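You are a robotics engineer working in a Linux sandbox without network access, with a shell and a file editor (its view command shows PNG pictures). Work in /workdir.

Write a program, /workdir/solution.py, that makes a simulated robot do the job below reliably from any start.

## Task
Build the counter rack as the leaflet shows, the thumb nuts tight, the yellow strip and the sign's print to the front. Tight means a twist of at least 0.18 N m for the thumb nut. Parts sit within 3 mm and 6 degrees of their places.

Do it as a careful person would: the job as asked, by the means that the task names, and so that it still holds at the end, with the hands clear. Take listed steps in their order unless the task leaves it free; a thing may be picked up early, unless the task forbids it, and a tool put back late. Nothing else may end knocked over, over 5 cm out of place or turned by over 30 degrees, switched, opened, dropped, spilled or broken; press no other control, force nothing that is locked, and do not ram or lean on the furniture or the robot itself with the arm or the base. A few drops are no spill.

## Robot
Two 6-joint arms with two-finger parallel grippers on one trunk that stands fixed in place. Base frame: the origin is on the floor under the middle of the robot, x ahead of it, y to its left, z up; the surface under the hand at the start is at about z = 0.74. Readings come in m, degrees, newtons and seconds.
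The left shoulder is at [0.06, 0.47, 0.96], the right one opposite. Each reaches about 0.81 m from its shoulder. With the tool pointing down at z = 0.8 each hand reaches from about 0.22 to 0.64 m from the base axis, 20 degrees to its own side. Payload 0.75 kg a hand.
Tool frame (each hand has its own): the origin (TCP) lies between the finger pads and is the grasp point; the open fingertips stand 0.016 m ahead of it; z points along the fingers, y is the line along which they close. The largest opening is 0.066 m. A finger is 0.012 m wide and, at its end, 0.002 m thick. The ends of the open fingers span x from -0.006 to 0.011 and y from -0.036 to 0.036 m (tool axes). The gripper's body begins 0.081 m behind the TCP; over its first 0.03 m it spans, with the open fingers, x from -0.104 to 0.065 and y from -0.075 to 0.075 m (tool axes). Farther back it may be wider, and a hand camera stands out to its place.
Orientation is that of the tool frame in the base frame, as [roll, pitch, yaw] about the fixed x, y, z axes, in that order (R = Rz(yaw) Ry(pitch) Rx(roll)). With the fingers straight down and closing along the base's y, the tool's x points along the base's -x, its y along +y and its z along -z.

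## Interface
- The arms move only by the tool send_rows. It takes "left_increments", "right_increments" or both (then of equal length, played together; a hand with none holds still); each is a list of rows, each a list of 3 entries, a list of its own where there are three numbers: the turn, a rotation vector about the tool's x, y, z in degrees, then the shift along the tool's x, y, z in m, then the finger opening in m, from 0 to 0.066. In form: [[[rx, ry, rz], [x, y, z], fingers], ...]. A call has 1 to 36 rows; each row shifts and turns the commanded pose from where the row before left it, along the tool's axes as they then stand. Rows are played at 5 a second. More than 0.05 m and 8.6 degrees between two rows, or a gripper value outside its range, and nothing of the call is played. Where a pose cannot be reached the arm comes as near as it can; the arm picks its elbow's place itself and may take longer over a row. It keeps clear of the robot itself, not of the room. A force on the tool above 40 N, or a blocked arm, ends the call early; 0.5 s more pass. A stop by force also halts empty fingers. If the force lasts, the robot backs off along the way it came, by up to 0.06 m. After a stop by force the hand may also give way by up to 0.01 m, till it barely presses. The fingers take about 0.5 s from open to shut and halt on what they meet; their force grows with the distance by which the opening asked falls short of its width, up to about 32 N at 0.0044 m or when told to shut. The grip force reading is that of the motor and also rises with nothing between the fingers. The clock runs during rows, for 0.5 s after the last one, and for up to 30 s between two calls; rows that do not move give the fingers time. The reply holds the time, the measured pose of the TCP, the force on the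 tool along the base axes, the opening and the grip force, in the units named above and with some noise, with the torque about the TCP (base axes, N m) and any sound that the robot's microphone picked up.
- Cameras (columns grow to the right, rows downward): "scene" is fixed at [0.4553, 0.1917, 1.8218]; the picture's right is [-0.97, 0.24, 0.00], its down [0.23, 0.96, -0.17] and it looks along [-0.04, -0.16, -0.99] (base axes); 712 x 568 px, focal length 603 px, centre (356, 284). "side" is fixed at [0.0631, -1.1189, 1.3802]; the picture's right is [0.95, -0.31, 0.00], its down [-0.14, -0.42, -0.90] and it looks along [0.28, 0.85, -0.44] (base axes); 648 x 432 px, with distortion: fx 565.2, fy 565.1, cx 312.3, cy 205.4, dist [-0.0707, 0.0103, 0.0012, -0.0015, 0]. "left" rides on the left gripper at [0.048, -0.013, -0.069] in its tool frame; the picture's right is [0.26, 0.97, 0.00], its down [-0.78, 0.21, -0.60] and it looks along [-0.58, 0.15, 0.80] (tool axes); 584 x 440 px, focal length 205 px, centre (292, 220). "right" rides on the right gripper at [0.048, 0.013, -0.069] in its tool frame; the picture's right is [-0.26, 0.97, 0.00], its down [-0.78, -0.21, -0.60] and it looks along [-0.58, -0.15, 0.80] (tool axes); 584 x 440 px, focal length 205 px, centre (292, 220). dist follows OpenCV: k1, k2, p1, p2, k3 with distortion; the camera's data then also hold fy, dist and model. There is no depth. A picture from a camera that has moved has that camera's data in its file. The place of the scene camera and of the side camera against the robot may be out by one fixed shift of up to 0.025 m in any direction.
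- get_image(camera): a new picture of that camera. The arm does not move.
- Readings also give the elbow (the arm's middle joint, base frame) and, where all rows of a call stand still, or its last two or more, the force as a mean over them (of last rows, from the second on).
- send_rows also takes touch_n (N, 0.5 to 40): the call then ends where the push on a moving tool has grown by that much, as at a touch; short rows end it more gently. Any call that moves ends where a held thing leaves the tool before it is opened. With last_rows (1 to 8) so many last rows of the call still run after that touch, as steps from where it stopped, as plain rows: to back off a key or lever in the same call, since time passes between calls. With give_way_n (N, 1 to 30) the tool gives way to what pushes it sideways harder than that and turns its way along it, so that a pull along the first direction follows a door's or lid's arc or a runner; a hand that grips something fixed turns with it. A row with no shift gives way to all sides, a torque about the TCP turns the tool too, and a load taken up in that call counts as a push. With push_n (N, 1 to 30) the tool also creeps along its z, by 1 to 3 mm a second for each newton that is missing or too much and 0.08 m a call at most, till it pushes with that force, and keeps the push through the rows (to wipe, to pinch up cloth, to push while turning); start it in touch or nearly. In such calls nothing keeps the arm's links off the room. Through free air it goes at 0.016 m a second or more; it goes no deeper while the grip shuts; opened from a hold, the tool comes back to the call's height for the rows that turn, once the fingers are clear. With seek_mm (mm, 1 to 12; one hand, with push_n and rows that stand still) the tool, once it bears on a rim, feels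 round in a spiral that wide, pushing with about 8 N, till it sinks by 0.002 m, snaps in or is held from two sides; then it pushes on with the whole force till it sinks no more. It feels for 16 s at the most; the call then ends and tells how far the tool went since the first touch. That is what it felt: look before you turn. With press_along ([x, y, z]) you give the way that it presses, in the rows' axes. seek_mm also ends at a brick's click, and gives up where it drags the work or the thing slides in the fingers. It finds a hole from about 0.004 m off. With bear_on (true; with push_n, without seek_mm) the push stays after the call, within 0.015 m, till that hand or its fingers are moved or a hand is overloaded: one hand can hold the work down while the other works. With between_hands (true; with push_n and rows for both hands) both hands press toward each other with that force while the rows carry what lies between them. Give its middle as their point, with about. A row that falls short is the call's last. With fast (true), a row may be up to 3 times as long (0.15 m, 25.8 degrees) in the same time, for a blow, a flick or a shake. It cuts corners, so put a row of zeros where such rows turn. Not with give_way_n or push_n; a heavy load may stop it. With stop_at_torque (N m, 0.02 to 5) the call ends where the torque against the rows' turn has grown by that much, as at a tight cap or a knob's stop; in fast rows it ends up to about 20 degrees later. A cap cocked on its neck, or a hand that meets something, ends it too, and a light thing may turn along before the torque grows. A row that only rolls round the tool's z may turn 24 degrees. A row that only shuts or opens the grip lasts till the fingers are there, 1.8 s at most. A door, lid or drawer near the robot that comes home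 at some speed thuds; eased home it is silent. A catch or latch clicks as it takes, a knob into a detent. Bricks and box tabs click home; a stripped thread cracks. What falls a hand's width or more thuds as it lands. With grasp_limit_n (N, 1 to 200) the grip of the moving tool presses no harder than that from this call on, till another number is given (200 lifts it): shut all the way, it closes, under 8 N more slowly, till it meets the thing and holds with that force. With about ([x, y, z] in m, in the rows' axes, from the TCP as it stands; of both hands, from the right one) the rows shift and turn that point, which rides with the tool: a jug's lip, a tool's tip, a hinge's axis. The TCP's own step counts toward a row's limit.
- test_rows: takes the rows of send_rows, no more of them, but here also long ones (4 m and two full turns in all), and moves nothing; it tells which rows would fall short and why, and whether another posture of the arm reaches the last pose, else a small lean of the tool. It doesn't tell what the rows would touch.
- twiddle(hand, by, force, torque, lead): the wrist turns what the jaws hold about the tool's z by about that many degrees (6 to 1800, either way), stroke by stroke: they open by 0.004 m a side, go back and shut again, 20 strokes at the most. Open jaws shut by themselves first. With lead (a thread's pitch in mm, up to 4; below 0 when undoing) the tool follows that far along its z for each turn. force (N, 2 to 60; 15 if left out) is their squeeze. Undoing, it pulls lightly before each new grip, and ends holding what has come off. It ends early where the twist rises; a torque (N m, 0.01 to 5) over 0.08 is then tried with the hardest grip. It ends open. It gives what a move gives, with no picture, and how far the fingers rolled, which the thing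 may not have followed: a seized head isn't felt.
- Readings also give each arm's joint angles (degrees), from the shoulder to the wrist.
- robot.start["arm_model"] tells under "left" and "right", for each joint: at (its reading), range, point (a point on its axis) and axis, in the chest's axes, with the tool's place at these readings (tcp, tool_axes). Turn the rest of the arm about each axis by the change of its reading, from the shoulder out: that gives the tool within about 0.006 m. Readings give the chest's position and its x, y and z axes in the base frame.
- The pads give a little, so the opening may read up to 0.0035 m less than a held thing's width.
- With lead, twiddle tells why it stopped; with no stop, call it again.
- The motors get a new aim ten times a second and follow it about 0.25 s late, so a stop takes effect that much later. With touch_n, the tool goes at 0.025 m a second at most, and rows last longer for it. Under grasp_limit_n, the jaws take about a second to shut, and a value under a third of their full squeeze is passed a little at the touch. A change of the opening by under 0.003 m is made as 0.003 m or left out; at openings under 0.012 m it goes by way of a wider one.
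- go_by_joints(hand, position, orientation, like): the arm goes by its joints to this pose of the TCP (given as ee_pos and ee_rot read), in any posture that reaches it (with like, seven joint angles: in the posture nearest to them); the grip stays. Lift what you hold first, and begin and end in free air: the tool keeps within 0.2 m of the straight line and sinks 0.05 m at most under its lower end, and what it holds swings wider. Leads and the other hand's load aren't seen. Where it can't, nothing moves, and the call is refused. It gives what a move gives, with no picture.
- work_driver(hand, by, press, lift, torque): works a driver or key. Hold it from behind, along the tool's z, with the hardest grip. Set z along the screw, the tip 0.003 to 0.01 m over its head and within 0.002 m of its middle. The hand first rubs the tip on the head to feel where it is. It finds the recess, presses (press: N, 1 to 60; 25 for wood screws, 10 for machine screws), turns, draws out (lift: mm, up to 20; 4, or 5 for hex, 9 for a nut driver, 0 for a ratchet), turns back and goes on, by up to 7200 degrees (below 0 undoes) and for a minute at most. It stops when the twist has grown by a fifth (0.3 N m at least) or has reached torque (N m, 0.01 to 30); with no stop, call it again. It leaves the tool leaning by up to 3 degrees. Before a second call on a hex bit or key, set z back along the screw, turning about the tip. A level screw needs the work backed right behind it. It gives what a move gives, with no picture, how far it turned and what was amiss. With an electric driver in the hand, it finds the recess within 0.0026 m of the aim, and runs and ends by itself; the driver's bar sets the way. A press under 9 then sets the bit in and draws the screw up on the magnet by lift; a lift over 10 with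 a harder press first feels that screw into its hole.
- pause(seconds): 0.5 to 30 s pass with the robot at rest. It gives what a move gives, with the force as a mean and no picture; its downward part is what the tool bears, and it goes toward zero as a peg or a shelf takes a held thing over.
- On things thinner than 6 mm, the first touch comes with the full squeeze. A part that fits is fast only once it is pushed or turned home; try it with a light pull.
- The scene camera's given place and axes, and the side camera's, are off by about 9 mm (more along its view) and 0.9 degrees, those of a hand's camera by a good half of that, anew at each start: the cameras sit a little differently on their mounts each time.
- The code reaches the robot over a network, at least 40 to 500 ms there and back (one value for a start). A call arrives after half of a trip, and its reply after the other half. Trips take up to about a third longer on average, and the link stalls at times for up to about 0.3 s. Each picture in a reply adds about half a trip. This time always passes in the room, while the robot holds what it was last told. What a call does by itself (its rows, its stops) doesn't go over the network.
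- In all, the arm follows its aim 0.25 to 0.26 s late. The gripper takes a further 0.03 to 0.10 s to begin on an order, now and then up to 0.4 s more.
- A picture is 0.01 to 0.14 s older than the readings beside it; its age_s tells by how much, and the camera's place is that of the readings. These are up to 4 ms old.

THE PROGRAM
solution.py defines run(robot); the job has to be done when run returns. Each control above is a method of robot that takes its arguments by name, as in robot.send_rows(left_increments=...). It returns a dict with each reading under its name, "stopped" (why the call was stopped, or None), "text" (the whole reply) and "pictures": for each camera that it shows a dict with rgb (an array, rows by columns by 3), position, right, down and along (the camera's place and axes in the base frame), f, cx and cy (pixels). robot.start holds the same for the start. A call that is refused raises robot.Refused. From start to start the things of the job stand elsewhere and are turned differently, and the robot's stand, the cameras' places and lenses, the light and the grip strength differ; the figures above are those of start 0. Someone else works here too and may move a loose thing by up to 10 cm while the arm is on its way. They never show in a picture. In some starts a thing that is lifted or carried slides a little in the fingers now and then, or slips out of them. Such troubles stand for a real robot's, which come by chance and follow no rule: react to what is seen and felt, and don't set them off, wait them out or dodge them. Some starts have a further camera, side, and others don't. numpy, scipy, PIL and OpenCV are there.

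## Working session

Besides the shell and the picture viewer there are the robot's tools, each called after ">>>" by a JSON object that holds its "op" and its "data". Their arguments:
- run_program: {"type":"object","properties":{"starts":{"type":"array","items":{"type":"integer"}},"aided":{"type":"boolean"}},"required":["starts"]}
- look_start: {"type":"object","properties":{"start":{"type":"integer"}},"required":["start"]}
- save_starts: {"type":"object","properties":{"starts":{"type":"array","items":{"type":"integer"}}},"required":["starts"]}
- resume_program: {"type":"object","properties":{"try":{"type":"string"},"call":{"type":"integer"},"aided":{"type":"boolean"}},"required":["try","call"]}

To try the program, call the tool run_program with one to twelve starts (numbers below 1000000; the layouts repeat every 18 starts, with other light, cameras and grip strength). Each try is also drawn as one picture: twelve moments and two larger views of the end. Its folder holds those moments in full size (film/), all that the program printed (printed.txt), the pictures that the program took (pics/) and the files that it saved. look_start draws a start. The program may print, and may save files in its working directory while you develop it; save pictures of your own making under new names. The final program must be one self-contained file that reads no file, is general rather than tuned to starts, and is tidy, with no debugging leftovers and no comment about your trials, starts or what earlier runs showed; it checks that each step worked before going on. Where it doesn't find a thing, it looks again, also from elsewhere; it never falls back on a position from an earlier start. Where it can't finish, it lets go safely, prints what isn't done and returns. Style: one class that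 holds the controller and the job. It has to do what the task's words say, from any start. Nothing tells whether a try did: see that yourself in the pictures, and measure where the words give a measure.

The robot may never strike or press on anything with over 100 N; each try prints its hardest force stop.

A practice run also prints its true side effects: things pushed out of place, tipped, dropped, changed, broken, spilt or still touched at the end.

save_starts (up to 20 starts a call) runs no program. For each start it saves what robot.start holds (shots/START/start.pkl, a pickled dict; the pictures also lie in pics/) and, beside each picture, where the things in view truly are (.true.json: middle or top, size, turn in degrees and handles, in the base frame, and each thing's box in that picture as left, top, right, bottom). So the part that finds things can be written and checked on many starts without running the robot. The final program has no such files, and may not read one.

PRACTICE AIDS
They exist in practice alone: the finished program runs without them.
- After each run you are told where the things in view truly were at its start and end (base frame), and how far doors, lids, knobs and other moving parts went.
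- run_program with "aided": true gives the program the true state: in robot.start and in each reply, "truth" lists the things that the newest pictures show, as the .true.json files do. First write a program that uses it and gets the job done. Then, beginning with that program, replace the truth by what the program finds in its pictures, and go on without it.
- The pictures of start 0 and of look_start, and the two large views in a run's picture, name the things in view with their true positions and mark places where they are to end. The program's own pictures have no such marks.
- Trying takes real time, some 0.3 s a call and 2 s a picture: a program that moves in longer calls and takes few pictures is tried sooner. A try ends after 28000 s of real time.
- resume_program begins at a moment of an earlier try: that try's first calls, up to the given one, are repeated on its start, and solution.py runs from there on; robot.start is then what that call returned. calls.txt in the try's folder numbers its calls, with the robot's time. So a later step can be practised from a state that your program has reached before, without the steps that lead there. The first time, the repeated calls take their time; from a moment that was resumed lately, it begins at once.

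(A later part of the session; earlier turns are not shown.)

```bash
cd /workdir; cat src/p8_job.py
```

```text
    # ---------------------------------------------------------------- placing the base

    def socket_grips(self, hand, places):
        """The best grips on each socket of the base, with the tool's poses as far as it can follow the places."""
        for socket in SOCKETS:
            options = []
            for yaw, lean in grid(np.arange(0, 360, 30) * DEG, np.array([0, 12, -12, 24, -24, 36, -36, 48, -48]) * DEG):
                grip = gripping((*socket, SOCKET_GRIP), yaw, lean)
                tools = list(takewhile(lambda tool: reachable(hand, shift(z=0.025) @ tool, REACH - 0.005),
                                       (place @ grip for place in places)))
                if len(tools) > 1 and self.clearances(hand, tools[:1], SOCKET_OPENING, [OTHER[hand]]) > 3 * MM:
                    gaps = self.clearances(hand, tools, SOCKET_OPENING, [self.base, OTHER[hand]])
                    rolls = np.abs(np.diff([backward(hand, tool)[5] for tool in tools[:1] + tools]))
                    count = int(np.cumprod((gaps > 0.006) & (rolls < 1)).sum())
                    merit = 30 * min(gaps[:max(count, 1)].min(), 0.02) - abs(lean) - stretch(hand, tools[0])
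                    options.append(SimpleNamespace(socket=socket, grip=grip, tools=tools[:count], merit=merit))
            yield from sorted(options, key=lambda option: -len(option.tools) - 4 * option.merit)[:8]

    def choose_sockets(self, places):
        """How many of the places the base can be taken through, and by which grips: with both hands, else with one."""
        grips, best = {hand: list(self.socket_grips(hand, places)) for hand in HANDS}, (1, 0, {})
        for left, right in product(*grips.values()):
            if left.socket[0] != right.socket[0] and min(len(left.tools), len(right.tools)) >= best[0]:
                apart = [a[1, 3] > b[1, 3] + 0.05 and distances(
                    np.vstack([apply(a, BODY_POINTS), forearm_points("left", a)]), arm_solids("right", b)).min() > 0.02
                    for a, b in zip(left.tools, right.tools)]
                merit = left.merit + right.merit + 0.3 * (left.socket[1] != right.socket[1])
                best = max(best, (int(np.cumprod(apart).sum()), merit, {"left": left, "right": right}),
                           key=lambda option: option[:2])
        if best[0] < 2:
            best = max([best] + [(min(len(grip.tools), 8), grip.merit, {hand: grip})
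                                 for hand in HANDS for grip in grips[hand]], key=lambda option: option[:2])
        return best[0], best[2]

    def slide_base(self, route):
        """Takes the base by its sockets as far along a route as one grip allows; tells whether it could.

        Two hands lift it a little, so that its feet don't catch on the table's edge.
        """
        places = [level(self.base.place, TABLE)] + [lying_at(state) for state in route]
        count, grips = self.choose_sockets(places)
        if count < 2:
            return False
        paths, lift = {}, shift(z=0.014 if len(grips) > 1 else 0)
        for k, (hand, choice) in enumerate(grips.items()):
            self.travel(hand, self.raised(hand, choice.tools[0], choice.tools[0][2, 3] + 0.06), SOCKET_OPENING,
                        other_stays=k > 0)
            if not self.sight([self.base], self.look(hand), 7, 3).seen:
                raise RuntimeError("the base isn't where it was")
            self.close_in(hand, self.base, pose((self.base.place @ choice.grip)[:3, 3], choice.tools[0][:3, :3]))
        self.send({hand: self.rows_still(hand, 2, 0) for hand in grips})
        if min(map(self.opening, grips)) < SOCKET_RADIUS:
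            raise RuntimeError("the fingers don't hold the base")
        for hand, choice in grips.items():
            self.relax(hand)
            error = lift @ pose((self.tool(hand) - choice.tools[0])[:3, 3])
            paths[hand] = [self.arms[hand].goal] + [backward(hand, error @ tool) for tool in choice.tools[:count]]
        self.follow(paths, 0.05, rest=2)
        self.follow({hand: self.straight(hand, inverse(lift) @ self.planned(hand)) for hand in grips}, 0.02, rest=2)
        self.shift_parts(self.with_load(self.base), places[count - 1] @ inverse(self.base.place))
        for hand in grips:
            self.relax(hand)
        self.send({hand: self.rows_still(hand, 2, SOCKET_OPENING) for hand in grips})
        for hand in reversed(grips):
            self.rise(hand, 0.05)
            self.park(hand, other_stays=True)
        return True

    def place_base(self):
        """Slides and turns the base until it faces the robot with all its studs in reach."""
        for _ in range(6):
            self.examine(self.base)
            route = base_route(self.base.place, without(self.parts, self.with_load(self.base)), self.table_edge)
            if not route or not self.slide_base(route):
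                break
            self.survey()
        self.examine(self.base)
        if abs(wrap(heading(self.base.place[:3, 0]) - FACING)) > 20 * DEG:
            raise RuntimeError("the base doesn't come to face the front")
        for hand, socket in zip(STUD_HANDS, SOCKETS):
            self.stud_seat(hand, self.base.place @ shift(*socket, SEAT + POST_SHOULDER))

    # ---------------------------------------------------------------- fitting the parts

    def holder(self, kind):
        return next((hand for hand, arm in self.arms.items() if arm.held and arm.held.kind == kind), None)

    def mount(self, part, rack, local):
        """Takes a part to its seat on the rack, lets go of it and checks that it stands there."""
        style, hand = STYLES[part.kind], self.holder(part.kind)
        if hand is None:
            self.examine(part.carrier or part)
            if part is self.sign:
                self.examine(part)
            choice = self.choose_grip(HANDS, part, [rack[0].place @ local], style.entry + 0.012)
            if choice is None:
                raise RuntimeError("there is no grip for the %s" % part.kind)
            self.pick(part, choice)
            hand = choice.hand
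        arm = self.arms[hand]
        seat = self.stance(hand, rack[0].place @ local @ style.spins, inverse(arm.hold), style.opening,
                           style.entry + 0.006, [part])[1]
        if seat is None:
            self.put_back(hand)
            raise RuntimeError("the %s can't be brought to its place as it is held" % part.kind)
        local = inverse(rack[0].place) @ seat
        self.insert(hand, rack, local)
        self.let_go(hand)
        part.carrier = self.base
        self.check_seated(hand, part, rack, local)

    def check_seated(self, hand, part, rack, local):
        """Checks that a part which this hand has let go stands on its seat, and not where the hand left it."""
        if self.watched is None:
            self.watcher, self.watched = hand, self.find(rack, self.look(hand), 2, 0.5)
        view, seat = self.watch(rack), rack[0].place @ local
        seated, left = (locate(target(view, part.outline, guess, spread(guess, guess, 1, (2, 2, 0.5)),
                                      self.others(view.hand, [part]))) for guess in (seat, part.place))
        found = left if left.merit > 1.15 * seated.merit else seated
        if found.share < 0.35:
            self.forget(part)
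            raise RuntimeError("the %s isn't seen in its place" % part.kind)
        part.place = found.place
        _, above, tilt = self.miss(part, seat)
        if above > 5 * MM or tilt > (8 if part is self.sign else 5) * DEG:
            raise RuntimeError("the %s doesn't stand straight in its place" % part.kind)
        part.place, part.fitted = seat, True

    def loose(self, kind):
        """The parts of a kind that aren't fitted yet: first one that is held, then from left to right."""
        return sorted((part for part in self.of_kind(kind) if not part.fitted),
                      key=lambda part: (all(arm.held is not part for arm in self.arms.values()),
                                        part.carrier is not self.base, -part.place[1, 3]))

    def fit_guard(self):
        self.mount(self.guard, [self.base], shift(0, PEGS[0][1], SEAT))

    def fit_post(self, socket):
        self.mount(self.loose("post")[0], [self.base], shift(*socket, SEAT))

    def fit_pan(self):
        posts = self.of_kind("post")
        studs = np.array([apply(inverse(self.base.place) @ post.place, (0, 0, POST_TOP)) for post in posts])
        self.mount(self.pan, [self.base] + posts, shift(*studs[:, :2].mean(0), SEAT + POST_SHOULDER))

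    def fit_sign(self):
        self.mount(self.sign, [self.pan] + self.of_kind("nut"), shift(0, SLOT_Y, PAN_FLOOR))

    # ---------------------------------------------------------------- the thumb nuts

    def stud_seat(self, hand, hole):
        """The pose of a nut that has just slipped onto the stud in a hole, tilted as far as the reach demands."""
        foot = hole[:3, 3] + (POST_TOP - POST_SHOULDER - STYLES["nut"].entry) * UP
        for tilt in range(0, 10):
            seat = pointing(hand, foot, 0, tilt * DEG) @ turn(0, np.pi)
            if reachable(hand, shift(z=0.012) @ seat @ turn(2, np.pi) @ NUT_GRIP, REACH - 0.003):
                return seat
        raise RuntimeError("a stud is out of reach")

    def handy(self, hands, nut, place, rack=(), lean=0):
        """Whether one of these hands can take a nut at this place at this lean, even with the rack built."""
        style, gone, limit = STYLES["nut"], [nut] + self.loose("post") * (lean == 0), 1.3 if lean == 0 else 2.4
        self.reserved = list(rack)
        found = any(self.stance(hand, flat_side_up(place) @ ROUND, nut_grip(side * lean), style.opening, 0.045, gone,
                                limit)[1] is not None for hand in hands for side in {1, -1 if lean else 1})
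        self.reserved = []
        return found

    def free_spots(self, nut):
        """Spots in the fitted pan and on the table with room for a nut and the fingers round it."""
        spots = self.table_spots[distances(self.table_spots, footprints(without(self.parts, [nut])), 1) > 0.045]
        if self.pan.fitted:
            inside = apply(self.pan.place, grid((-0.04, -0.02, 0, 0.02, 0.04), (-0.05, -0.02), [PAN_FLOOR]))
            nuts = solids_of(without(self.of_kind("nut"), [nut]))
            spots = np.vstack([inside[distances(inside, nuts, 1) > 0.035], spots])
        return spots

    def move_nut(self, hands, nut, rack=()):
        """Stands a nut where it is handy for one of these hands, or else takes it a step towards that."""
        spots = [spot for spot in self.free_spots(nut) if distances(spot[None], rack)[0] > 0.03]
        for takers, attitude, lean in ((hands, 0, 0), (HANDS, 0, 0), (HANDS, 90, 45), (HANDS, 180, 135)):
            seats = [place for spot in spots for place in resting_poses(spot, NUT_RADIUS, NUT_HEIGHT)
                     if abs(tilt_of(place) - attitude * DEG) < DEG and self.handy(takers, nut, place, rack, lean)]
            choice = self.choose_grip(HANDS, nut, seats, 0.012)
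            if choice:
                self.pick(nut, choice)
                return self.set_down(choice.hand, choice.seat)
        raise RuntimeError("there is no grip for a nut")

    def sort_nuts(self):
        """Stands up the nuts that have fallen over, and takes those away that the rack would overshadow."""
        route = base_route(self.base.place, without(self.parts, [self.base] + self.of_kind("nut")), self.table_edge)
        rack = moved(lying_at(route[-1]) if route else self.base.place,
                     [box((0, 0, 0.08), (HALF_LENGTH + 0.01, HALF_DEPTH + 0.01, 0.08))])
        if self.holder("nut"):
            self.put_back(self.holder("nut"))
        if len(self.of_kind("nut")) < 4:
            raise RuntimeError("a nut isn't found")
        for nut in self.of_kind("nut"):
            for _ in range(5):
                self.examine_nut(nut)
                if tilt_of(nut.place) < 8 * DEG and self.handy(HANDS, nut, nut.place, rack):
                    break
                self.move_nut(HANDS, nut, rack)

    def holds_upright(self, hand):
        return tilt_of(self.arms[hand].hold @ NUT_GRIP) < 8 * DEG

    def fetch_nut(self, hand, seat):
        """Gets a nut into a hand from above, first any that lies in the pan; rights it or hands it on if need be."""
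        holder = self.holder("nut")
        if holder == hand and self.holds_upright(hand):
            return None
        if holder:
            self.put_back(holder)
        if not self.loose("nut"):
            raise RuntimeError("no nut is found")
        nut = min(self.loose("nut"), key=lambda part: (part.place[2, 3] < self.pan.place[2, 3],
                                                       norm(part.place[:3, 3] - SHOULDER[hand])))
        for _ in range(5):
            self.examine_nut(nut)
            choice = self.choose_grip([hand], nut, [seat], 0.01, [(0, NUT_GRIP)])
            if choice and tilt_of(nut.place) < 8 * DEG:
                return self.pick(nut, choice)
            self.move_nut([hand], nut)
        raise RuntimeError("the nut doesn't come to stand upright")

    def regrip(self, hand, nut):
        """Lets go of the nut on its stud, rolls the wrist back, grips again and presses down lightly."""
        arm = self.arms[hand]
        arm.goal, arm.way = self.joints(hand), np.zeros(6)
        rows = self.rows_along({hand: [self.aim_for(hand, arm.goal)]})[hand] + self.rows_still(hand, 1)
        rows += self.rows_still(hand, 1, STYLES["nut"].opening)
        self.send({hand: rows + self.rows_roll(hand, -STROKE / 2 - arm.goal[5], 23.5 * DEG) + self.rows_still(hand, 1)})
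        tool = forward(hand, np.r_[backward(hand, nut.place @ NUT_GRIP)[:5], -STROKE / 2])
        self.settle(hand, tool, PINCH * UP, 1.8 * MM, 1.5 * DEG)
        rows = self.rows_still(hand, 2, 0) + self.rows_along({hand: [self.pressing_aim(hand, -4 * UP)]})[hand]
        self.send({hand: rows + self.rows_still(hand, 1)})
        self.check_grip(hand, nut)

    def twist(self, hand):
        return self.reading[hand + "_wrist_torque"] @ -self.tool(hand)[:3, 2]

    def draw_tight(self, hand):
        """Turns the gripped nut on in small steps; tells whether the twist has reached its due.

        The readings scatter, so the fewer of them are taken together, the higher they have to be.
        Fingers that slide round the nut may creep off it, which shows in their opening.
        """
        due, width, twists = TIGHT + ROLL_FRICTION, self.opening(hand), [0.0]
        for step in range(26):
            angle = (5 if twists[-1] > due else 8) * DEG
            self.send({hand: self.rows_roll(hand, angle, 4.1 * DEG) + self.rows_still(hand, 1)})
            twists.append(self.twist(hand))
            if any(np.mean(twists[-count:]) > due + 0.2 / count for count in range(2, len(twists))):
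                return True
            if self.opening(hand) < width - 0.6 * MM or (step > 8 and max(twists[-3:]) < 0.145):
                break
        return False

    def tighten(self, hand, nut):
        """Runs the nut down its stud stroke by stroke and tightens it."""
        floor = self.pan.place[2, 3] + PAN_FLOOR
        for _ in range(15):
            self.regrip(hand, nut)
            free = self.send({hand: self.rows_roll(hand, STROKE, 12 * DEG)}, stop_at_torque=0.1)
            nut.place = shift(z=-min(PITCH * STROKE / (2 * np.pi), nut.place[2, 3] - floor)) @ nut.place
            if not free:
                self.regrip(hand, nut)
                if self.draw_tight(hand):
                    return
        self.forget(nut)
        raise RuntimeError("the nut turns without drawing tight")

    def look_past(self, hand, top):
        """A view of a stud's top from above, with the held nut drawn back as far as that takes."""
        arm = self.arms[hand]
        for back in np.arange(0, 0.04, 0.003):
            tool = top @ inverse(arm.hold) @ shift(-back)
            tool = self.raised(hand, tool, tool[2, 3] + 0.058)
            if not hidden(top[None, :3, 3], apply(tool, LENS), moved(tool @ arm.hold, NUT_SOLIDS), 0.007)[0]:
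                break
        self.travel(hand, tool)
        return self.look(hand)

    def dip(self, hand, top):
        """Lowers the held nut over a stud's top until it bears on something; gives the pose at which it rests."""
        arm = self.arms[hand]
        over = shift(z=0.005) @ top @ inverse(arm.hold)
        self.move(hand, over, 0.05)
        self.settle(hand, over, arm.hold[:3, 3], across=0.5 * MM)
        start = shift(z=(self.tool(hand) - self.planned(hand))[2, 3]) @ self.planned(hand)
        for depth in np.arange(0.011, 0.027, 0.003):
            self.move(hand, shift(z=-depth) @ start, 0.03, rest=2)
            rest = self.tool(hand) @ arm.hold
            if self.reading[hand + "_wrist_force"][2] > BEARING or rest[2, 3] < top[2, 3] - 0.007:
                break
        return rest

    def sight_stud(self, view, socket, height=None):
        """Where the top of the stud in a hole of the pan is; its height may be known from touching it."""
        if self.sight([self.pan], view, 3, 1).gone:
            raise RuntimeError("the top pan isn't where it was")
        x, y, z = apply(self.pan.place, (*socket, POST_TOP - POST_SHOULDER))
        return find_stud(view, np.array([x, y, height or z]))

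    def slip_on(self, hand, socket, top):
        """Slips the held nut over a stud; gives where the stud's top is.

        A touch with the nut's rim tells the level at which the nut would only lie on the stud. That is
        felt anew whenever the nut has slid in the fingers.
        """
        arm, depth, height, asides = self.arms[hand], np.inf, None, iter(STUD_SEARCH)
        for _ in range(11):
            view = self.look_past(hand, top)
            self.check_hold(hand, view)
            if not self.holds_upright(hand):
                raise RuntimeError("the nut has tipped in the fingers")
            if abs(arm.hold[2, 3] - depth) > 1.5 * MM:
                top[:3, 3], rim = self.sight_stud(view, socket), 0.006 * arm.hold[1, :3]
                height = apply(self.dip(hand, top @ pose(rim)), -rim)[2]
                depth = arm.hold[2, 3] if abs(height - top[2, 3] + MM) < 4.5 * MM else np.inf
            else:
                arm.hold[2, 3], top[:3, 3] = depth, self.sight_stud(view, socket, height)
                if 2.2 * MM < height - self.dip(hand, shift(*next(asides)) @ top)[2, 3] < 6 * MM:
                    return top
            self.move(hand, shift(z=max(0.008, top[2, 3] + 0.004 - (self.tool(hand) @ arm.hold)[2, 3]))
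                      @ self.tool(hand), 0.05)
        raise RuntimeError("the nut doesn't slip onto the stud")

    def start_nut(self, hand, socket, seat):
        """Puts a nut on a stud and leaves the open fingers round it."""
        arm, entry = self.arms[hand], shift(z=STYLES["nut"].entry)
        self.fetch_nut(hand, seat)
        nut = arm.held
        seat = self.stance(hand, seat @ ROUND, inverse(arm.hold), STYLES["nut"].opening, 0.008, [nut])[1]
        if seat is None:
            self.put_back(hand)
            raise RuntimeError("the nut can't be brought to its stud as it is held")
        self.make_room(hand, seat[:3, 3])
        seat = inverse(entry) @ self.slip_on(hand, socket, entry @ seat)
        # The fingers open while they still press, as an arm that relaxes may lift the nut off the stud.
        arm.held, nut.place, nut.carrier = None, shift(*(NUT_HEAD * (UP - seat[:3, 2]))) @ seat, self.base
        self.set_grip(hand, STYLES["nut"].opening)
        self.move(hand, nut.place @ NUT_GRIP, 0.03)
        view = self.look(hand)
        if not any(self.find([nut], view, 1.5, 0, guess).seen for guess in (level(seat), seat)):
            self.forget(nut)
            raise RuntimeError("the nut doesn't stay on the stud")
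        return nut

    def fit_nut(self, hand, socket):
        """Puts a nut on a stud, unless one sits there from before, and screws it down."""
        seat = self.stud_seat(hand, self.pan.place @ shift(*socket))
        nut = next((part for part in self.loose("nut") if part is not self.arms[hand].held
                    and norm((part.place - seat)[:2, 3]) < 0.008 and part.place[2, 3] > self.pan.place[2, 3]), None)
        if nut is None:
            nut = self.start_nut(hand, socket, seat)
        else:
            seat = self.stance(hand, seat @ ROUND, NUT_GRIP, STYLES["nut"].opening, 0.008, [nut])[1]
            if seat is None:
                raise RuntimeError("the nut can't be turned on its stud")
            nut.place = pose(nut.place[:3, 3], seat[:3, :3])
            self.reach_for(hand, nut, NUT_GRIP)
            nut.carrier = self.base
        self.tighten(hand, nut)
        self.relax(hand)
        self.set_grip(hand, STYLES["nut"].opening)
        self.rise(hand, 0.05)
        nut.place, nut.fitted = self.pan.place @ shift(*socket, PAN_FLOOR), True

    # ---------------------------------------------------------------- the job

    def recover(self):
        """Draws both hands up from whatever they are at, and looks at the table anew."""
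        for hand, arm in self.arms.items():
            self.relax(hand)
            if arm.held is None and arm.grip == 0:
                self.set_grip(hand, min(OPEN, self.opening(hand) + 0.02))
            if self.tool(hand)[2, 3] < 1:
                self.rise(hand, 0.05)
        if self.scene_fix is not None:
            self.survey()

    def attempt(self, name, step):
        """Does a step, with a fresh look at the table after each fault; tells whether it worked."""
        for tries in range(5):
            try:
                if tries:
                    self.recover()
                step()
                return True
            except (RuntimeError, self.robot.Refused) as fault:
                print("%s: %s" % (name, fault))
        return False

    def steps(self):
        return ([("finding the parts", self.get_bearings), ("sorting the nuts", self.sort_nuts),
                 ("the base", self.place_base), ("the guard", self.fit_guard)]
                + [("post %d" % (k + 1), partial(self.fit_post, at)) for k, at in enumerate(SOCKETS)]
                + [("the top pan", self.fit_pan)]
                + [("nut %d" % (k + 1), partial(self.fit_nut, STUD_HANDS[k], at)) for k, at in enumerate(SOCKETS)]
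                + [("the sign", self.fit_sign)])

    def withdraw(self):
        for hand, arm in self.arms.items():
            if arm.held:
                self.put_back(hand)
            self.park(hand)

    def build(self):
        undone = list(dropwhile(lambda step: self.attempt(*step), self.steps()))
        self.attempt("clearing the hands", self.withdraw)
        print("Not done: " + ", ".join(name for name, _ in undone) if undone else "The rack is built.")
```

```bash
cd /workdir; cat src/p7_hands.py
```

```text
    # ---------------------------------------------------------------- handling

    def stance(self, hand, places, grip, opening, rise, ignore, limit=np.inf):
        """Of the places that a part may have, the best one for this grip, with its cost.

        The hand has to be clear of other things there and able to rise, with a margin unless it holds the part.
        """
        tools, best, margin = places @ grip, (limit, None), 0 if self.arms[hand].held else 3 * MM
        leans = np.arccos(np.clip(-tools[:, 2, 2], -1, 1)) / (30 * DEG) + 4 * np.abs(tools[:, 2, 1])
        for index in np.argsort(leans, kind="stable"):
            if leans[index] >= min(best[0], 2.4):
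                break
            q = backward(hand, tools[index])
            lifted = [shift(z=z) @ tools[index] for z in (0, rise / 2, rise)]
            cost = leans[index] + 0.3 * (q[5] / np.pi) ** 2 + 0.3 * q[3] ** 2 + stretch(hand, lifted[-1])
            if cost < best[0] and all(reachable(hand, tool, REACH + 3 * MM - margin) for tool in lifted):
                lifted += [self.raised(hand, tools[index], tools[index][2, 3] + z) for z in (0.06, 0.12)]
                gaps = self.clearances(hand, lifted, opening, [OTHER[hand], *ignore], loaded=False)
                cost += 30 * np.maximum(0, 0.015 - gaps).sum()
                if gaps.min() > margin - MM and cost < best[0]:
                    best = cost, places[index]
        return best if best[1] is not None else (np.inf, None)

    def choose_grip(self, hands, part, seats, rise, grips=None):
        """The hand and the grip that suit both the part's place and one of the seats, or None."""
        style, best = STYLES[part.kind], SimpleNamespace(cost=np.inf, hand=None)
        takes = (flat_side_up(part.place) if style.spins is ROUND else part.place) @ style.takes
        if not seats:
            return None
        puts = np.concatenate([seat @ style.spins for seat in seats])
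        options = [(cost, np.arccos(np.clip(-(takes @ grip)[:, 2, 2].min(), -1, 1)) / (30 * DEG),
                    np.arccos(np.clip(-(puts @ grip)[:, 2, 2].min(), -1, 1)) / (30 * DEG), grip)
                   for cost, grip in grips or style.grips]
        for cost, least_take, least_put, grip in sorted(options, key=lambda option: sum(option[:3])):
            for hand in hands:
                if cost + least_take + least_put >= best.cost or max(least_take, least_put) > 2.4:
                    break
                taking, take = self.stance(hand, takes, grip, style.opening, style.lift, [part],
                                           best.cost - cost - least_put)
                if take is not None:
                    putting, put = self.stance(hand, puts, grip, style.opening, rise, [part], best.cost - cost - taking)
                    if put is not None:
                        best = SimpleNamespace(cost=cost + taking + putting, hand=hand, grip=grip, seat=put,
                                               take=inverse(part.place) @ take)
        return best if best.hand else None

    def close_in(self, hand, part, tool):
        """Settles just above a grip and comes straight down to it, if a flat thing is seen to lie there still."""
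        over = shift(z=0.022 if part.kind in FLAT else 0.012) @ tool
        self.move(hand, over)
        self.settle(hand, over, across=MM)
        if part.kind in FLAT:
            found = self.find([part], self.look(hand), 40, 1, least=0.4)
            if not found.seen or norm((found.place - part.place)[:2, 3]) > 0.035:
                self.forget(part)
                raise RuntimeError("the %s has been moved" % part.kind)
        self.move(hand, tool, 0.04)

    def reach_for(self, hand, part, grip):
        """Brings the open fingers round a part, after a look at it from just above."""
        style, tool = STYLES[part.kind], part.place @ grip
        self.make_room(hand, tool[:3, 3])
        self.travel(hand, self.raised(hand, tool, tool[2, 3] + style.hover), style.opening)
        self.pinpoint(part, self.look(hand))
        self.close_in(hand, part, part.place @ grip)

    def pinpoint(self, part, view):
        """Measures a part that is about to be gripped. The guard's shiny wire is measured along with its stand."""
        doubt, swivel, least = 3.5, 0 if STYLES[part.kind].spins is ROUND and part.place[2, 2] > 0.9 else 2, 0.45
        if part is self.guard and part.carrier and self.sight(self.with_load(part.carrier), view, doubt, swivel).seen:
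            doubt, swivel, least = 0.4, 0.4, 0.3
        found = self.find([part], view, doubt, swivel, sway=2.5 * (part is self.guard), least=least)
        if not found.seen:
            self.forget(part)
            raise RuntimeError("the %s isn't where it was" % part.kind)
        part.place = found.place

    def check_grip(self, hand, part):
        if not 0.2 < self.opening(hand) / STYLES[part.kind].width < 1 + 0.005 / STYLES[part.kind].width:
            self.arms[hand].held = None
            self.forget(part)
            raise RuntimeError("the fingers don't hold the %s" % part.kind)

    def pick(self, part, choice):
        """Takes a part with the chosen grip, lifts it and checks how it sits in the fingers."""
        hand, arm = choice.hand, self.arms[choice.hand]
        self.reach_for(hand, part, choice.take @ choice.grip)
        pinch = choice.grip @ pose(PINCH)
        offset = to_twist(inverse(self.tool(hand) @ pose(PINCH)) @ part.place @ choice.take @ pinch)
        self.set_grip(hand, 0)
        self.check_grip(hand, part)
        # The pads centre the part and turn it into their plane; only the guard's wire may stay rolled.
        offset *= ALONG_PADS + np.eye(6)[3] * (part is self.guard)
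        arm.hold = arm.grasp = pose(PINCH) @ from_twist(offset) @ inverse(pinch)
        home = part.place @ choice.take if STYLES[part.kind].spins is ROUND else part.place
        part.home = part.carrier, inverse(part.carrier.place) @ home if part.carrier else home
        arm.held, part.carrier = part, None
        self.rise(hand, STYLES[part.kind].lift, 0.05)
        self.check_grip(hand, part)
        self.check_hold(hand, self.look(hand))

    def forget(self, part):
        """Notes that a part, and what it stood on, have to be looked for."""
        part.examined = (part.carrier or part).examined = False
        if part.kind == "nut":
            self.parts = without(self.parts, [part])

    def lose_part(self, hand):
        part, self.arms[hand].held = self.arms[hand].held, None
        if part is not None:
            self.forget(part)

    def fit_held(self, view, guess, basis, second, rack_doubt):
        """Fits the held part to its hand's view, and to the watcher's if there is one."""
        part = self.arms[view.hand].held
        targets = [target(view, part.outline, guess, np.pad(basis, ((0, 0), (0, 12 if second else 0))),
                          self.others(view.hand, [part]))]
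        if second:
            depth = np.r_[0.01 * apply(inverse(guess), second.camera[:3, 3]), 0, 0, 0][:, None]
            slack = combined(adjoint(guess, self.watched.place) @ self.watched.doubt, depth,
                             spread(guess, guess, 0.3, 0.2))
            targets.append(target(second, part.outline, guess, np.hstack([basis, rack_doubt, slack]),
                                  self.others(second.hand, [part])))
        found = locate(*targets)
        found.grasp = inverse(view.tool) @ guess @ from_twist(basis @ (found.state[:6] * ALONG_PADS))
        return found

    def check_hold(self, hand, view, second=None, rack_doubt=None):
        """Measures how the held part sits in the fingers, in the hand's own view and perhaps the watcher's too.

        It is taken to be where it was gripped unless it has plainly slid along the pads. As far as the second
        view shows the rack to stand elsewhere, within its doubt, that goes into the hold as well.
        """
        arm, part, fits = self.arms[hand], self.arms[hand].held, []
        for slide, looseness in SLIDES:
            guess = view.tool @ pose(-slide * view.tool[2, :3] * ALONG_PADS[:3]) @ arm.grasp
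            play = spread(guess, view.tool @ pose(PINCH), *STYLES[part.kind].play)
            fits.append(self.fit_held(view, guess, play * looseness, second, rack_doubt))
            if fits[0].share > 0.85:
                break
        found, best = fits[0], max(fits, key=lambda option: option.merit)
        if best.merit > 1.25 * found.merit and best.share > 0.5:
            found, arm.grasp = best, best.grasp
        if found.count >= 15 and found.share >= 0.35:
            arm.hold = inverse(view.tool) @ found.place
            if second:
                arm.hold = arm.hold @ from_twist(rack_doubt @ found.state[6:12])
        part.place = self.tool(hand) @ arm.hold

    def above_seat(self, hand, seat, height):
        """The tool's pose that has the held part this far above where it enters its seat."""
        arm = self.arms[hand]
        return shift(z=STYLES[arm.held.kind].entry + height) @ seat @ inverse(arm.hold)

    def watching_pose(self, hand, rack, seat):
        """A pose of the other hand from which its camera sees the held part go onto its seat, or None."""
        part = self.arms[hand].held
        entry, feet = STYLES[part.kind].entry, STYLES[part.kind].feet
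        marks = np.vstack([apply(seat, feet + (entry + z) * UP) for z in (0.004, 0.4 * part.points[:, 2].max())])
        around = apply(rack[0].place, [(*socket, PLATE) for socket in SOCKETS] if part is self.pan else PLATE * UP)
        self.reserved = [solid for z in (-entry, 0.04) for solid in arm_solids(hand, self.above_seat(hand, seat, z))]
        try:
            return self.vantage(OTHER[hand], marks, 0.27 if part is self.pan else 0.2, 0, 40, [part, hand], 0, around)
        except RuntimeError:
            return None
        finally:
            self.reserved = []

    def bring_over(self, hand, rack, seat):
        """Carries the held part over its seat, with the other hand posted to watch if there is a place for it.

        The watcher goes first and measures the bare rack, unless it would then stand in the way.
        """
        self.watcher, self.watched, lookout = OTHER[hand], None, self.watching_pose(hand, rack, seat)
        low = self.above_seat(hand, seat, 0.01)
        high = self.raised(hand, low, low[2, 3] + (0.04 if self.arms[hand].held is self.sign else 0.02))
        if lookout is None:
            return self.travel(hand, high)
        self.reserved = arm_solids(self.watcher, lookout)
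        in_the_way = self.best_route(hand, high, self.opening(hand), [self.watcher])[0] > 0.005
        self.reserved = []
        if in_the_way:
            self.travel(hand, high)
        self.travel(self.watcher, lookout, OPEN, other_stays=in_the_way)
        self.watched = self.find(rack, self.look(self.watcher, (5, 1.2)), 4, 1.5)
        if self.watched.gone:
            raise RuntimeError("the rack isn't where it was")
        if not self.watched.seen:
            self.watched = None
        if not in_the_way:
            self.travel(hand, high, other_stays=True)

    def watch(self, rack):
        """A view from the watching hand, with its camera set where it truly is against the rack."""
        view = self.look(self.watcher, (0.3, 0.1))
        reference = self.find(rack, view, 1, 0.3, self.watched.place)
        if reference.seen:
            self.watched = reference
        view.camera, view.bare = inverse(reference.change) @ view.camera, reference.gone
        return view

    def measure(self, hand, rack):
        """Updates where the rack is and how the held part sits in the fingers, from one or both cameras."""
        arm, view = self.arms[hand], self.look(hand)
        found = self.sight(rack, view, self.rack_doubt, self.rack_doubt / 4)
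        self.rack_doubt = min(np.hypot(0.8, norm(found.doubt[:2]).max() / MM), 4)
        second = None if self.watched is None else self.watch(rack)
        if not found.seen and (second is None or second.bare):
            raise RuntimeError("the rack isn't where it was")
        held = view.tool @ arm.grasp
        doubt = combined(adjoint(held, found.place) @ found.doubt, spread(held, held, (1, 0.5, 1), 0.2))
        self.check_hold(hand, view, second, doubt)

    def miss(self, part, seat):
        """How far a part's feet are beside and above their places, and how far it is tilted."""
        feet, local = STYLES[part.kind].feet, inverse(seat) @ part.place
        offsets = apply(local, feet) - feet
        return norm(offsets[:, :2]).max(), offsets[:, 2].max(), tilt_of(local)

    def lower(self, hand, depths):
        """Lowers the tool to one depth after another, till a step leaves it well behind."""
        start, top, behind = self.planned(hand), self.tool(hand)[2, 3], 0
        for depth in depths:
            self.move(hand, shift(z=top - depth - start[2, 3]) @ start, 0.03, rest=2)
            before, behind = behind, self.tool(hand)[2, 3] - top + depth
            if behind > max(before + 0.0024, 0.0045):
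                break

    def insert(self, hand, rack, local):
        """Lowers the held part onto its seat, which is given in the frame of the rack's first part.

        If the part stays up on a rim, it is lifted and tried a little to one side.
        """
        arm, part = self.arms[hand], self.arms[hand].held
        style, self.rack_doubt = STYLES[part.kind], 4
        self.bring_over(hand, rack, rack[0].place @ local)
        for aside in SLOT_SEARCH if part is self.sign else SEARCH:
            seat = shift(*aside) @ local
            self.measure(hand, rack)
            for _ in range(4):
                over = self.above_seat(hand, rack[0].place @ seat, 0.005)
                self.move(hand, over, 0.05)
                self.settle(hand, over, arm.hold[:3, 3], angle=0.5 * DEG)
                self.measure(hand, rack)
                beside, _, tilt = self.miss(part, rack[0].place @ seat)
                if beside < 1.1 * MM and tilt < 1.5 * DEG:
                    break
            start = self.planned(hand)
            self.lower(hand, (0.008, 0.012, 0.016, style.entry + 0.007))
            self.measure(hand, rack)
            beside, above, tilt = self.miss(part, rack[0].place @ local)
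            if above < style.entry / 2 and beside < style.width / 2 + 3 * MM and tilt < 4.5 * DEG:
                return
            self.move(hand, self.raised(hand, start, start[2, 3] + 0.008), 0.05)
        raise RuntimeError("the %s doesn't go into its place" % part.kind)

    def let_go(self, hand):
        arm = self.arms[hand]
        self.relax(hand)
        part, arm.held = arm.held, None
        part.place = self.tool(hand) @ arm.hold
        self.set_grip(hand, STYLES[part.kind].opening)
        self.rise(hand, 0.05)

    def set_down(self, hand, seat):
        """Puts the held part down on a flat spot."""
        arm, part = self.arms[hand], self.arms[hand].held
        tool = seat @ inverse(arm.hold)
        self.make_room(hand, seat[:3, 3])
        self.travel(hand, self.raised(hand, tool, tool[2, 3] + 0.03))
        self.check_hold(hand, self.look(hand))
        self.move(hand, shift(z=0.012) @ seat @ inverse(arm.hold))
        self.move(hand, shift(z=-0.005) @ seat @ inverse(arm.hold), 0.03, rest=2)
        self.let_go(hand)
        part.place, part.examined = seat, False

    def put_back(self, hand):
        """Returns the held part to where it was taken from."""
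        part = self.arms[hand].held
        carrier, local = part.home
        if carrier is None:
            return self.set_down(hand, local)
        self.insert(hand, [carrier], local)
        self.let_go(hand)
        part.place, part.carrier = carrier.place @ local, carrier
```

```bash
cd /workdir; cat src/hook.py; cat src/xc.py; cat src/xb.py; cat src/p4_styles.py; tail -25 runs/037_start77/calls.txt; cat runs/037_start77/printed.txt | tail -30
```

```text
import pickle, time, os, traceback
np.set_printoptions(precision=4, suppress=True, linewidth=170)
NAMES={'rack base':'base','top pan':'pan','rack post':'post','thumb nut':'nut','wire guard':'guard','price sign':'sign','post board':'post board','sign board':'sign board'}
def tw(M): t=to_twist(M); return np.r_[t[:3]*1e3,t[3:]/DEG].round(1)
class Spy:
    def __init__(s,robot): s.r=robot; s.start=robot.start; s.Refused=robot.Refused; s.n=0; s.calls=[]; s.truth=robot.start.get('truth'); s.t=0
    def __getattr__(s,name):
        def call(**kw):
            s.n+=1
            try: r=getattr(s.r,name)(**kw)
            except s.Refused as e:
                s.log('REFUSED',name,e); raise
            if r.get('truth'): s.truth=r['truth']
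            s.t=r.get('t',s.t)
            s.calls.append((s.n,name,kw,{k:v for k,v in r.items() if k not in('pictures',)}))
            if r.get('stopped'): s.log('STOP',name,r['stopped'][:150])
            ex=[k for k in r if not k.startswith(('left_','right_','chest')) and k not in('t','stopped','text','pictures','truth','taken') and 'allow' not in k and not k.startswith('stop')]
            if ex: s.log('EXTRA',name,str({k:r[k] for k in ex})[:300])
            return r
        return call
    def log(s,*a):
        with open('log.txt','a') as f: print('[%d]'%s.n,*a,file=f)
DEV=[None]; _locate=locate; _joined=joined
def joined(parts):
    o=_joined(parts)
    if len(parts)>1: o.__name__=parts[0].kind.replace(' ','')+'+'
    return o
def locate(*T):
    f=_locate(*T); s=DEV[0]; t=T[0]; name=t.outline.__name__.replace('_outline','')
    if not s.quiet:
        s.log('  fit',[x.view.__dict__.get('hand') for x in T],name,f.count,round(f.share,2),'strain',round(f.strain,1),tw(inverse(t.place)@f.place),'sd',(norm(f.doubt[:3])*1e3).round(1))
        for x in T: s.draw(x.view,[(x.outline,x.place@from_twist(x.basis@f.state))],name,x.solids)
    return f
_make_view=make_view
def make_view(picture,camera):
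    v=_make_view(picture,camera); v.rgb=np.asarray(picture['rgb']); return v
_find_stud=find_stud
def find_stud(view,near):
    p=_find_stud(view,near); s=DEV[0]; s.log('  stud',((p-near)*1e3).round(1)); u=project(view,p).astype(int)
    im=cv2.resize(view.rgb[max(0,u[1]-30):u[1]+30,max(0,u[0]-30):u[0]+30,::-1],None,fx=5,fy=5,interpolation=cv2.INTER_CUBIC)
    for q in project(view,ring(p,2.4*MM,ANY,8)[:,:3]): cv2.circle(im,tuple(((q-np.maximum(u-30,0)+.5)*5).astype(int)),1,(0,255,0),-1)
    cv2.imwrite('s%03d.jpg'%view.n,im); return p
def quietly(name):
    def call(s,*a):
        q,s.quiet=s.quiet,True
        try: return getattr(RackBuilder,name)(s,*a)
        finally: s.quiet=q
    return call
class Dev(RackBuilder):
    def __init__(s,robot):
        super().__init__(Spy(robot)); s.views=[]; s.quiet=False; s.log=s.robot.log; DEV[0]=s
    calibrate=quietly('calibrate'); spot_flats=quietly('spot_flats')
    def look(s,hand,*a):
        v=super().look(hand,*a)
        s.views.append(dict(n=s.robot.n,hand=hand,camera=v.camera,tool=v.tool,joints=v.joints,opening=v.opening,focal=v.focal,centre=v.centre,doubt=v.doubt,
            parts=[(p.kind,p.place.copy()) for p in s.parts],hold={h:(a.held.kind,a.hold.copy()) if a.held else None for h,a in s.arms.items()},tools={h:s.tool(h) for h in HANDS},truth=s.robot.truth))
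        v.n=s.robot.n
        return v
    def settle(s,hand,goal,point=PINCH,*a,**kw):
        n=s.robot.n; e0=apply(s.tool(hand),point)-apply(goal,point); ok=super().settle(hand,goal,point,*a,**kw)
        s.log('settle',hand,ok,s.robot.n-n,(e0*1e3).round(1),'->',((apply(s.tool(hand),point)-apply(goal,point))*1e3).round(1),tw(s.tool(hand)@inverse(goal))[3:]); return ok
    def survey(s):
        try: super().survey()
        finally: s.log('SURVEY edge',s.table_edge,'leaflet',s.leaflet.place[:2,3],[(p.kind,s.err(p)) for p in s.parts if p.kind in FLAT or p.kind=='nut'])
    def err(s,p):
        c=apply(p.place,(p.points.min(0)+p.points.max(0))/2); T=s.true(p.kind,c)
        if not T: return c.round(3).tolist()
        return ((c-T[0][0])*1e3).round().astype(int).tolist()+([round(wrap(heading(p.place[:3,0])-T[0][1]*DEG)/DEG)] if p.kind not in('nut','post') else [])
    def examine_nut(s,nut):
        if nut.examined: return
        try: quietly('examine_nut')(s,nut)
        finally: s.log('nut examined',nut.examined,s.err(nut),'tilt',round(tilt_of(nut.place)/DEG),s.true('nut',nut.place[:3,3]))
    def pick(s,part,c):
        t=part.place@c.take@c.grip; u=c.seat@c.grip
        s.log('PICK',part.kind,c.hand,'cost %.1f'%c.cost,'lean',round(180-tilt_of(t)/DEG),round(180-tilt_of(u)/DEG),(backward(c.hand,t)/DEG).round(),(backward(c.hand,u)/DEG).round(),'to',c.seat[:3,3])
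        super().pick(part,c); s.log('  held',tw(s.arms[c.hand].hold@c.grip),'open',s.opening(c.hand),s.true(part.kind,part.place[:3,3]))
    def bring_over(s,hand,rack,seat):
        super().bring_over(hand,rack,seat); t=s.tool(OTHER[hand]); s.log('WATCHER',s.watched is not None,apply(t,LENS)-seat[:3,3],round(180-tilt_of(t)/DEG))
    def miss(s,part,seat):
        m=super().miss(part,seat); s.log('miss',part.kind,tw(inverse(seat)@part.place),'TRUE',s.true_rel(part)); return m
    def true_rel(s,part):
        ref='pan' if part.kind in('nut','sign') else 'base'; B=s.true(ref); T=s.true(part.kind,part.place[:3,3])
        if not(B and T): return None
        M=shift(*B[0][0][:2],TABLE)@turn(2,B[0][1]*DEG)
        return (apply(inverse(M),T[0][0])*1e3).round(1),'tilt',T[0][2],'yaw',round(wrap((T[0][1]-B[0][1])*DEG)/DEG),T[0][3]
    def slide_base(s,route):
        r=super().slide_base(route); s.log('SLID',s.err(s.base),len(route),r,s.base.place[:2,3],round(heading(s.base.place[:3,0])/DEG)); return r
    def choose_sockets(s,places):
        c,P=super().choose_sockets(places); s.log('PINS',c,len(places),[(p.socket,round(180-tilt_of(p.tools[0])/DEG),round(float(p.merit),2)) for p in P.values()]); return c,P
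    def regrip(s,hand,nut):
        s.log('  regrip z',(s.tool(hand)[:3,3]-nut.place[:3,3]).round(4),'F',s.reading[hand+'_wrist_force'],'T',s.reading[hand+'_wrist_torque'][2]); super().regrip(hand,nut)
    def dip(s,hand,top):
        n=s.robot.n; r=super().dip(hand,top); n=s.robot.n-n; s.robot.truth and s.picture(hand)
        s.log('DIP calls',n,'depth',round(s.arms[hand].hold[2,3]*1e3,1),'top',(top[:3,3]*1e3).round(1),'rest',((r-top)[:3,3]*1e3).round(1),'F',s.reading[hand+'_wrist_force'],s.true_rel(s.arms[hand].held)); return r
    def lower(s,hand,depths):
        z=s.tool(hand)[2,3]; n=s.robot.n; super().lower(hand,depths); s.log('LOWER',s.robot.n-n,'of',len(depths),round((z-s.tool(hand)[2,3])*1e3,1),'F',s.reading[hand+'_wrist_force'])
    def twist(s,hand):
        t=super().twist(hand); s.log('  twist %.2f'%t,round(s.read_joints(hand)[5]/DEG,1)); return t
    def attempt(s,name,step):
        if s.only and name not in s.only: return True
        s.log('=====',name,'t',s.robot.t,'cpu',round(time.process_time()))
        def wrapped():
            try: step()
            except Exception as e: s.log('FAULT',e,[f.name for f in traceback.extract_tb(e.__traceback__)][1:]); raise
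        ok=super().attempt(name,wrapped); s.checkpoint(name.replace(' ','')); s.dump(); return ok
    def recover(s):
        s.faults+=1
        if s.faults>s.max_faults: raise KeyboardInterrupt
        super().recover()
    only=None; faults=0; max_faults=10
    def draw(s,view,items,name,solids=()):
        im=cv2.resize((255*(view.rgb[...,::-1]/255.)**.7).astype(np.uint8),None,fx=2,fy=2,interpolation=cv2.INTER_CUBIC)
        for outline,place in items:
            _,px,_=edges_in(view,outline,place,solids)
            for u in px[in_sight(view,px)]: cv2.circle(im,tuple((((u+.5)*2-.5)*16).round().astype(int)),14,(0,255,0),-1,cv2.LINE_AA,4)
        cv2.imwrite('v%03d_%s.jpg'%(getattr(view,'n',0),name.replace(' ','')),im,[1,80])
    def true(s,kind,near=None):
        T=[t for t in s.robot.truth or [] if NAMES.get(t['name'])==kind]
        if near is not None: T=sorted(T,key=lambda t:norm(np.array(t['centre'][:2])-near[:2]))[:1]
        return [(t['centre'],t.get('yaw'),t.get('tilt'),t.get('foot_top_z')) for t in T]
    def state(s,hand,note=''):
        r=s.reading; s.log(note,hand,'tcp',s.tool(hand)[:3,3],'F',r.get(hand+'_mean force',r[hand+'_wrist_force']),'T',r[hand+'_wrist_torque'],'open',r[hand+'_opening'],r[hand+'_gripper_force'],'lag',((s.arms[hand].aim-s.read_joints(hand))/DEG).round(1))
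    def checkpoint(s,name):
        st={k:v for k,v in s.__dict__.items() if k not in('robot','reading','views','log','only','faults','max_faults')}
        parts=s.parts+[a.held for a in s.arms.values() if a.held]
        for p in parts: p.outline=None
        pickle.dump(st,open('ck_%s.pkl'%name,'wb'))
        for p in parts: p.outline=KINDS[p.kind][0]
        s.log('CHECKPOINT',name)
    def restore(s,path):
        s.__dict__.update(pickle.load(open(path,'rb')))
        for p in s.parts:
            q=make_part(p.kind,p.place); p.outline,p.solids,p.points=q.outline,q.solids,q.points
    def dump(s):
        pickle.dump(s.views,open('views.pkl','wb')); pickle.dump(s.robot.calls,open('calls.pkl','wb'))
def run(robot):
    d=Dev(robot); t=time.time()
    try: experiment(d)
    except (Exception,KeyboardInterrupt):
        print(traceback.format_exc()[-600:])
    finally: d.dump(); print('real',round(time.time()-t),'cpu',round(time.process_time()),'calls',d.robot.n)
def experiment(s):
    s.restore('/workdir/runs/025_start14/ck_thetoppan.pkl')
    hand='right'; arm=s.arms[hand]
    s.fetch_nut(hand,s.stud_seat(hand,s.pan.place@shift(*SOCKETS[3])))
    nut=arm.held
    for k in (3,2):
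        seat=s.stud_seat(hand,s.pan.place@shift(*SOCKETS[k]))
        seat=s.stance(hand,seat@ROUND,inverse(arm.hold),0.042,0.008,[nut])[1]
        s.make_room(hand,seat[:3,3])
        def over(back,side,up): return shift(z=0.004+up)@seat@inverse(arm.hold)@shift(-back,side)
        s.log('seat',seat[:3,3],tilt_of(seat)/DEG,(backward(hand,over(0,0,0))/DEG).round())
        s.travel(hand,s.raised(hand,over(0,0,0),over(0,0,0.06)[2,3]))
        v=s.look(hand); s.check_hold(hand,v); s.sight([s.pan],v,4,1)
        seat=pose(s.stud_seat(hand,s.pan.place@shift(*SOCKETS[k]))[:3,3],seat[:3,:3])
        for back,up in ((0.03,0.04),(0.012,0.03),(0.02,0.012)):
            s.move(hand,s.raised(hand,over(back,0,0),over(back,0,up)[2,3])); s.look(hand)
        s.move(hand,over(0,0.007,0.012)); s.move(hand,over(0,0.007,0.004),0.03,rest=2)
        z0=s.tool(hand)[2,3]; start=s.planned(hand)
        for d in (2,4,6,8,10):
            s.move(hand,shift(z=-d*MM)@start,0.02,rest=2)
            s.log('step',d,((s.tool(hand)-s.planned(hand))[:3,3]*1e3).round(1),'nut',((s.tool(hand)@arm.hold)[:3,3]*1e3).round(1),s.reading[hand+'_wrist_force'],s.reading.get(hand+'_mean force'))
            if s.tool(hand)[2,3]-(z0-d*MM)>1.5*MM: break
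        s.look(hand); s.log(s.true_rel(nut),s.true('nut',seat[:3,3]),s.true('pan'),s.true('post',seat[:3,3]))
        s.move(hand,s.raised(hand,over(0.012,0,0),over(0.012,0,0.03)[2,3])); s.look(hand); s.log(s.true('pan'),s.true('post',seat[:3,3]))
    s.checkpoint('held')
def experiment(s):
    s.restore('/workdir/runs/025_start14/ck_thetoppan.pkl')
    s.only=['nut 1','nut 2','nut 3','nut 4','the sign','clearing the hands']; s.build()


def nut_grip(lean):
    """The grip on a nut's head or, coming from its open end, on its neck; the lean is in degrees."""
    return gripping((0, 0, 0.024 if abs(lean) < 110 else 0.006), 0, lean * DEG)


def tipped(angles, height):
    """Turns about the x axis at a height."""
    return np.array([shift(z=height) @ turn(0, angle * DEG) @ shift(z=-height) for angle in angles])


AS_IT_IS = np.eye(4)[None]
ROUND = np.array([turn(2, angle * DEG) for angle in range(0, 360, 15)])
SOCKET_GRIP, SOCKET_OPENING, LEDGE = 0.029, 0.044, SLOT_Y - SLOT_HALF[1]
NUT_GRIP = gripping((PINCH[0], 0, NUT_HEAD))
# Shallow grips, across it or from end to end, for a nut that lies close to something.
CRAMPED_NUT_GRIPS = (
    [(1.5, nut_grip(side * lean) @ shift(z=-0.004)) for side in (1, -1) for lean in range(45, 140, 15)]
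    + [(2, gripping((0, 0, NUT_HEIGHT / 2), roll=side * np.pi / 2) @ shift(z=-0.006)) for side in (1, -1)])
# Where a part is tried, one spot after another, if it doesn't go into its seat.
SEARCH = [(0, 0)] * 2 + [(1.8 * MM * np.cos(k * DEG), 1.8 * MM * np.sin(k * DEG)) for k in (0, 180, 60, 240, 120, 300)]
STUD_SEARCH = [apply(turn(2, 137.5 * k * DEG), (0.75 * MM * np.sqrt(k), 0, 0)) for k in (0, *range(10))]
SLOT_SEARCH = [(0, y * MM) for y in (0, 1.5, -1.5, 3, -3, 4.5, -4.5)]
# The ways in which a held part can slide, and the slides that are looked for, with their share of doubt.
ALONG_PADS = np.array([1, 0, 1, 0, 1, 0])
SLIDES = [(0, 1)] + [(drop * MM, np.array([3, 1, 3, 2, 3, 1])) for drop in (-6, 0, 6, 12, 18)]

# How each part is handled: its grips with their costs; the turns that leave it the same, and those that it
# may be taken in; the fingers' opening; the height from which it is viewed and to which it is lifted; its
# play in the fingers (mm, degrees); its feet, and how high they are above their seats when they enter.
STYLES = {
    "guard": SimpleNamespace(
        grips=[(0, gripping((0, 0, GUARD_BAR), yaw, lean * DEG, roll * DEG) @ shift(z=0.004))
               for yaw in (0, np.pi) for lean in (0, -10, 10) for roll in (0, -6, 6, -12, 12)],
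        spins=AS_IT_IS, takes=AS_IT_IS,
        width=2 * WIRE, opening=0.024, hover=0.07, lift=0.04, play=((2, 0.5, 1), (0.8, 1, 0.8)),
        feet=np.array([(x, 0, 0) for x, _ in PEGS]), entry=PEG_TOP - SEAT),
    "post": SimpleNamespace(
        grips=[(0, gripping((0, 0, 0.102 - max(0, lean - 38) * MM), 0, lean * DEG)) for lean in range(0, 70, 5)],
        spins=ROUND, takes=ROUND,
        width=2 * POST_RADIUS, opening=0.038, hover=0.06, lift=0.03, play=((1, 0.4, 1), (1, 1.5, 0.5)),
        feet=np.zeros((1, 3)), entry=SOCKET_TOP - SEAT),
    "pan": SimpleNamespace(
        grips=[(60 * abs(x) + 300 * z, gripping((x, (LEDGE + HALF_DEPTH) / 2, 0.0135 + z), yaw, lean * DEG))
               for x, z, yaw in product((0, -0.025, 0.025), (0, 0.003, 0.006), (0, np.pi))
               for lean in (0, -8, 8, -16, 16, -24, 24, -32, 32, -40, 40)],
        spins=AS_IT_IS, takes=shift(y=HALF_DEPTH) @ tipped((0, 5, -5, 10), 0) @ shift(y=-HALF_DEPTH),
        width=HALF_DEPTH - LEDGE, opening=0.034, hover=0.08, lift=0.05, play=((2, 1, 2), (5, 2, 1.5)),
        feet=np.array([(x, y, 0) for x, y in SOCKETS]), entry=POST_TOP - POST_SHOULDER),
    "nut": SimpleNamespace(
        grips=[(0.2 * (lean < 0), nut_grip(lean)) for lean in range(-175, 181, 5)] + CRAMPED_NUT_GRIPS,
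        spins=ROUND, takes=ROUND,
        width=2 * NUT_RADIUS, opening=0.042, hover=0.05, lift=0.014, play=((1.5, 0.5, 1), (1.5, 2, 0.5)),
        feet=np.zeros((1, 3)), entry=0.004),
    "sign": SimpleNamespace(
        grips=[(10 * abs(x), gripping((x, 0, 0.06), yaw, lean * DEG))
               for x in (0, -0.03, 0.03) for yaw in (0, np.pi) for lean in (0, -12, 12, -24, 24, -34, 34)],
        spins=AS_IT_IS, takes=tipped((0, -4, 4, -8, 8, -11, 11), 0.01),
        width=SIGN_THICKNESS, opening=0.034, hover=0.06, lift=0.035, play=((2, 0.5, 1.5), (0.7, 1.5, 0.6)),
        feet=np.array([(-SIGN_HALF, 0, 0), (SIGN_HALF, 0, 0)]), entry=SLOT_TOP - PAN_FLOOR),
}


def tilt_of(place):
    return angle_between(place[:3, 2], UP)


def flat_side_up(place):
    """The same round part, spun so that its y axis is level."""
    return place @ turn(2, heading(place[2, :2])) if tilt_of(place) > 10 * DEG else place


def resting_poses(spot, radius, height):
    """The ways in which a round part may rest at a spot: upright, on its head, or on its side."""
    lying = [pose(spot + radius * UP) @ turn(2, yaw * DEG) @ turn(1, -np.pi / 2) @ shift(z=-height / 2)
             for yaw in range(0, 360, 30)]
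    return [pose(spot), pose(spot + height * UP) @ turn(0, np.pi)] + lying
624 1531.7 s send_rows
625 1533.8 s send_rows
626 1533.9 s get_image
627 1536.5 s go_by_joints
628 1544.0 s send_rows
629 1544.1 s get_image
630 1548.3 s send_rows
631 1548.5 s get_image
632 1549.3 s get_image
633 1555.7 s send_rows
634 1558.8 s send_rows
635 1559.0 s get_image
636 1559.9 s get_image
637 1565.2 s send_rows
638 1566.9 s send_rows
639 1568.6 s send_rows
640 1570.4 s send_rows
641 1570.6 s get_image
642 1571.4 s get_image
643 1575.9 s send_rows
644 1577.2 s send_rows
645 1579.2 s send_rows
646 1579.4 s get_image
647 1585.1 s send_rows
648 1590.2 s send_rows
The rack is built.
real 2842 cpu 180 calls 648
```

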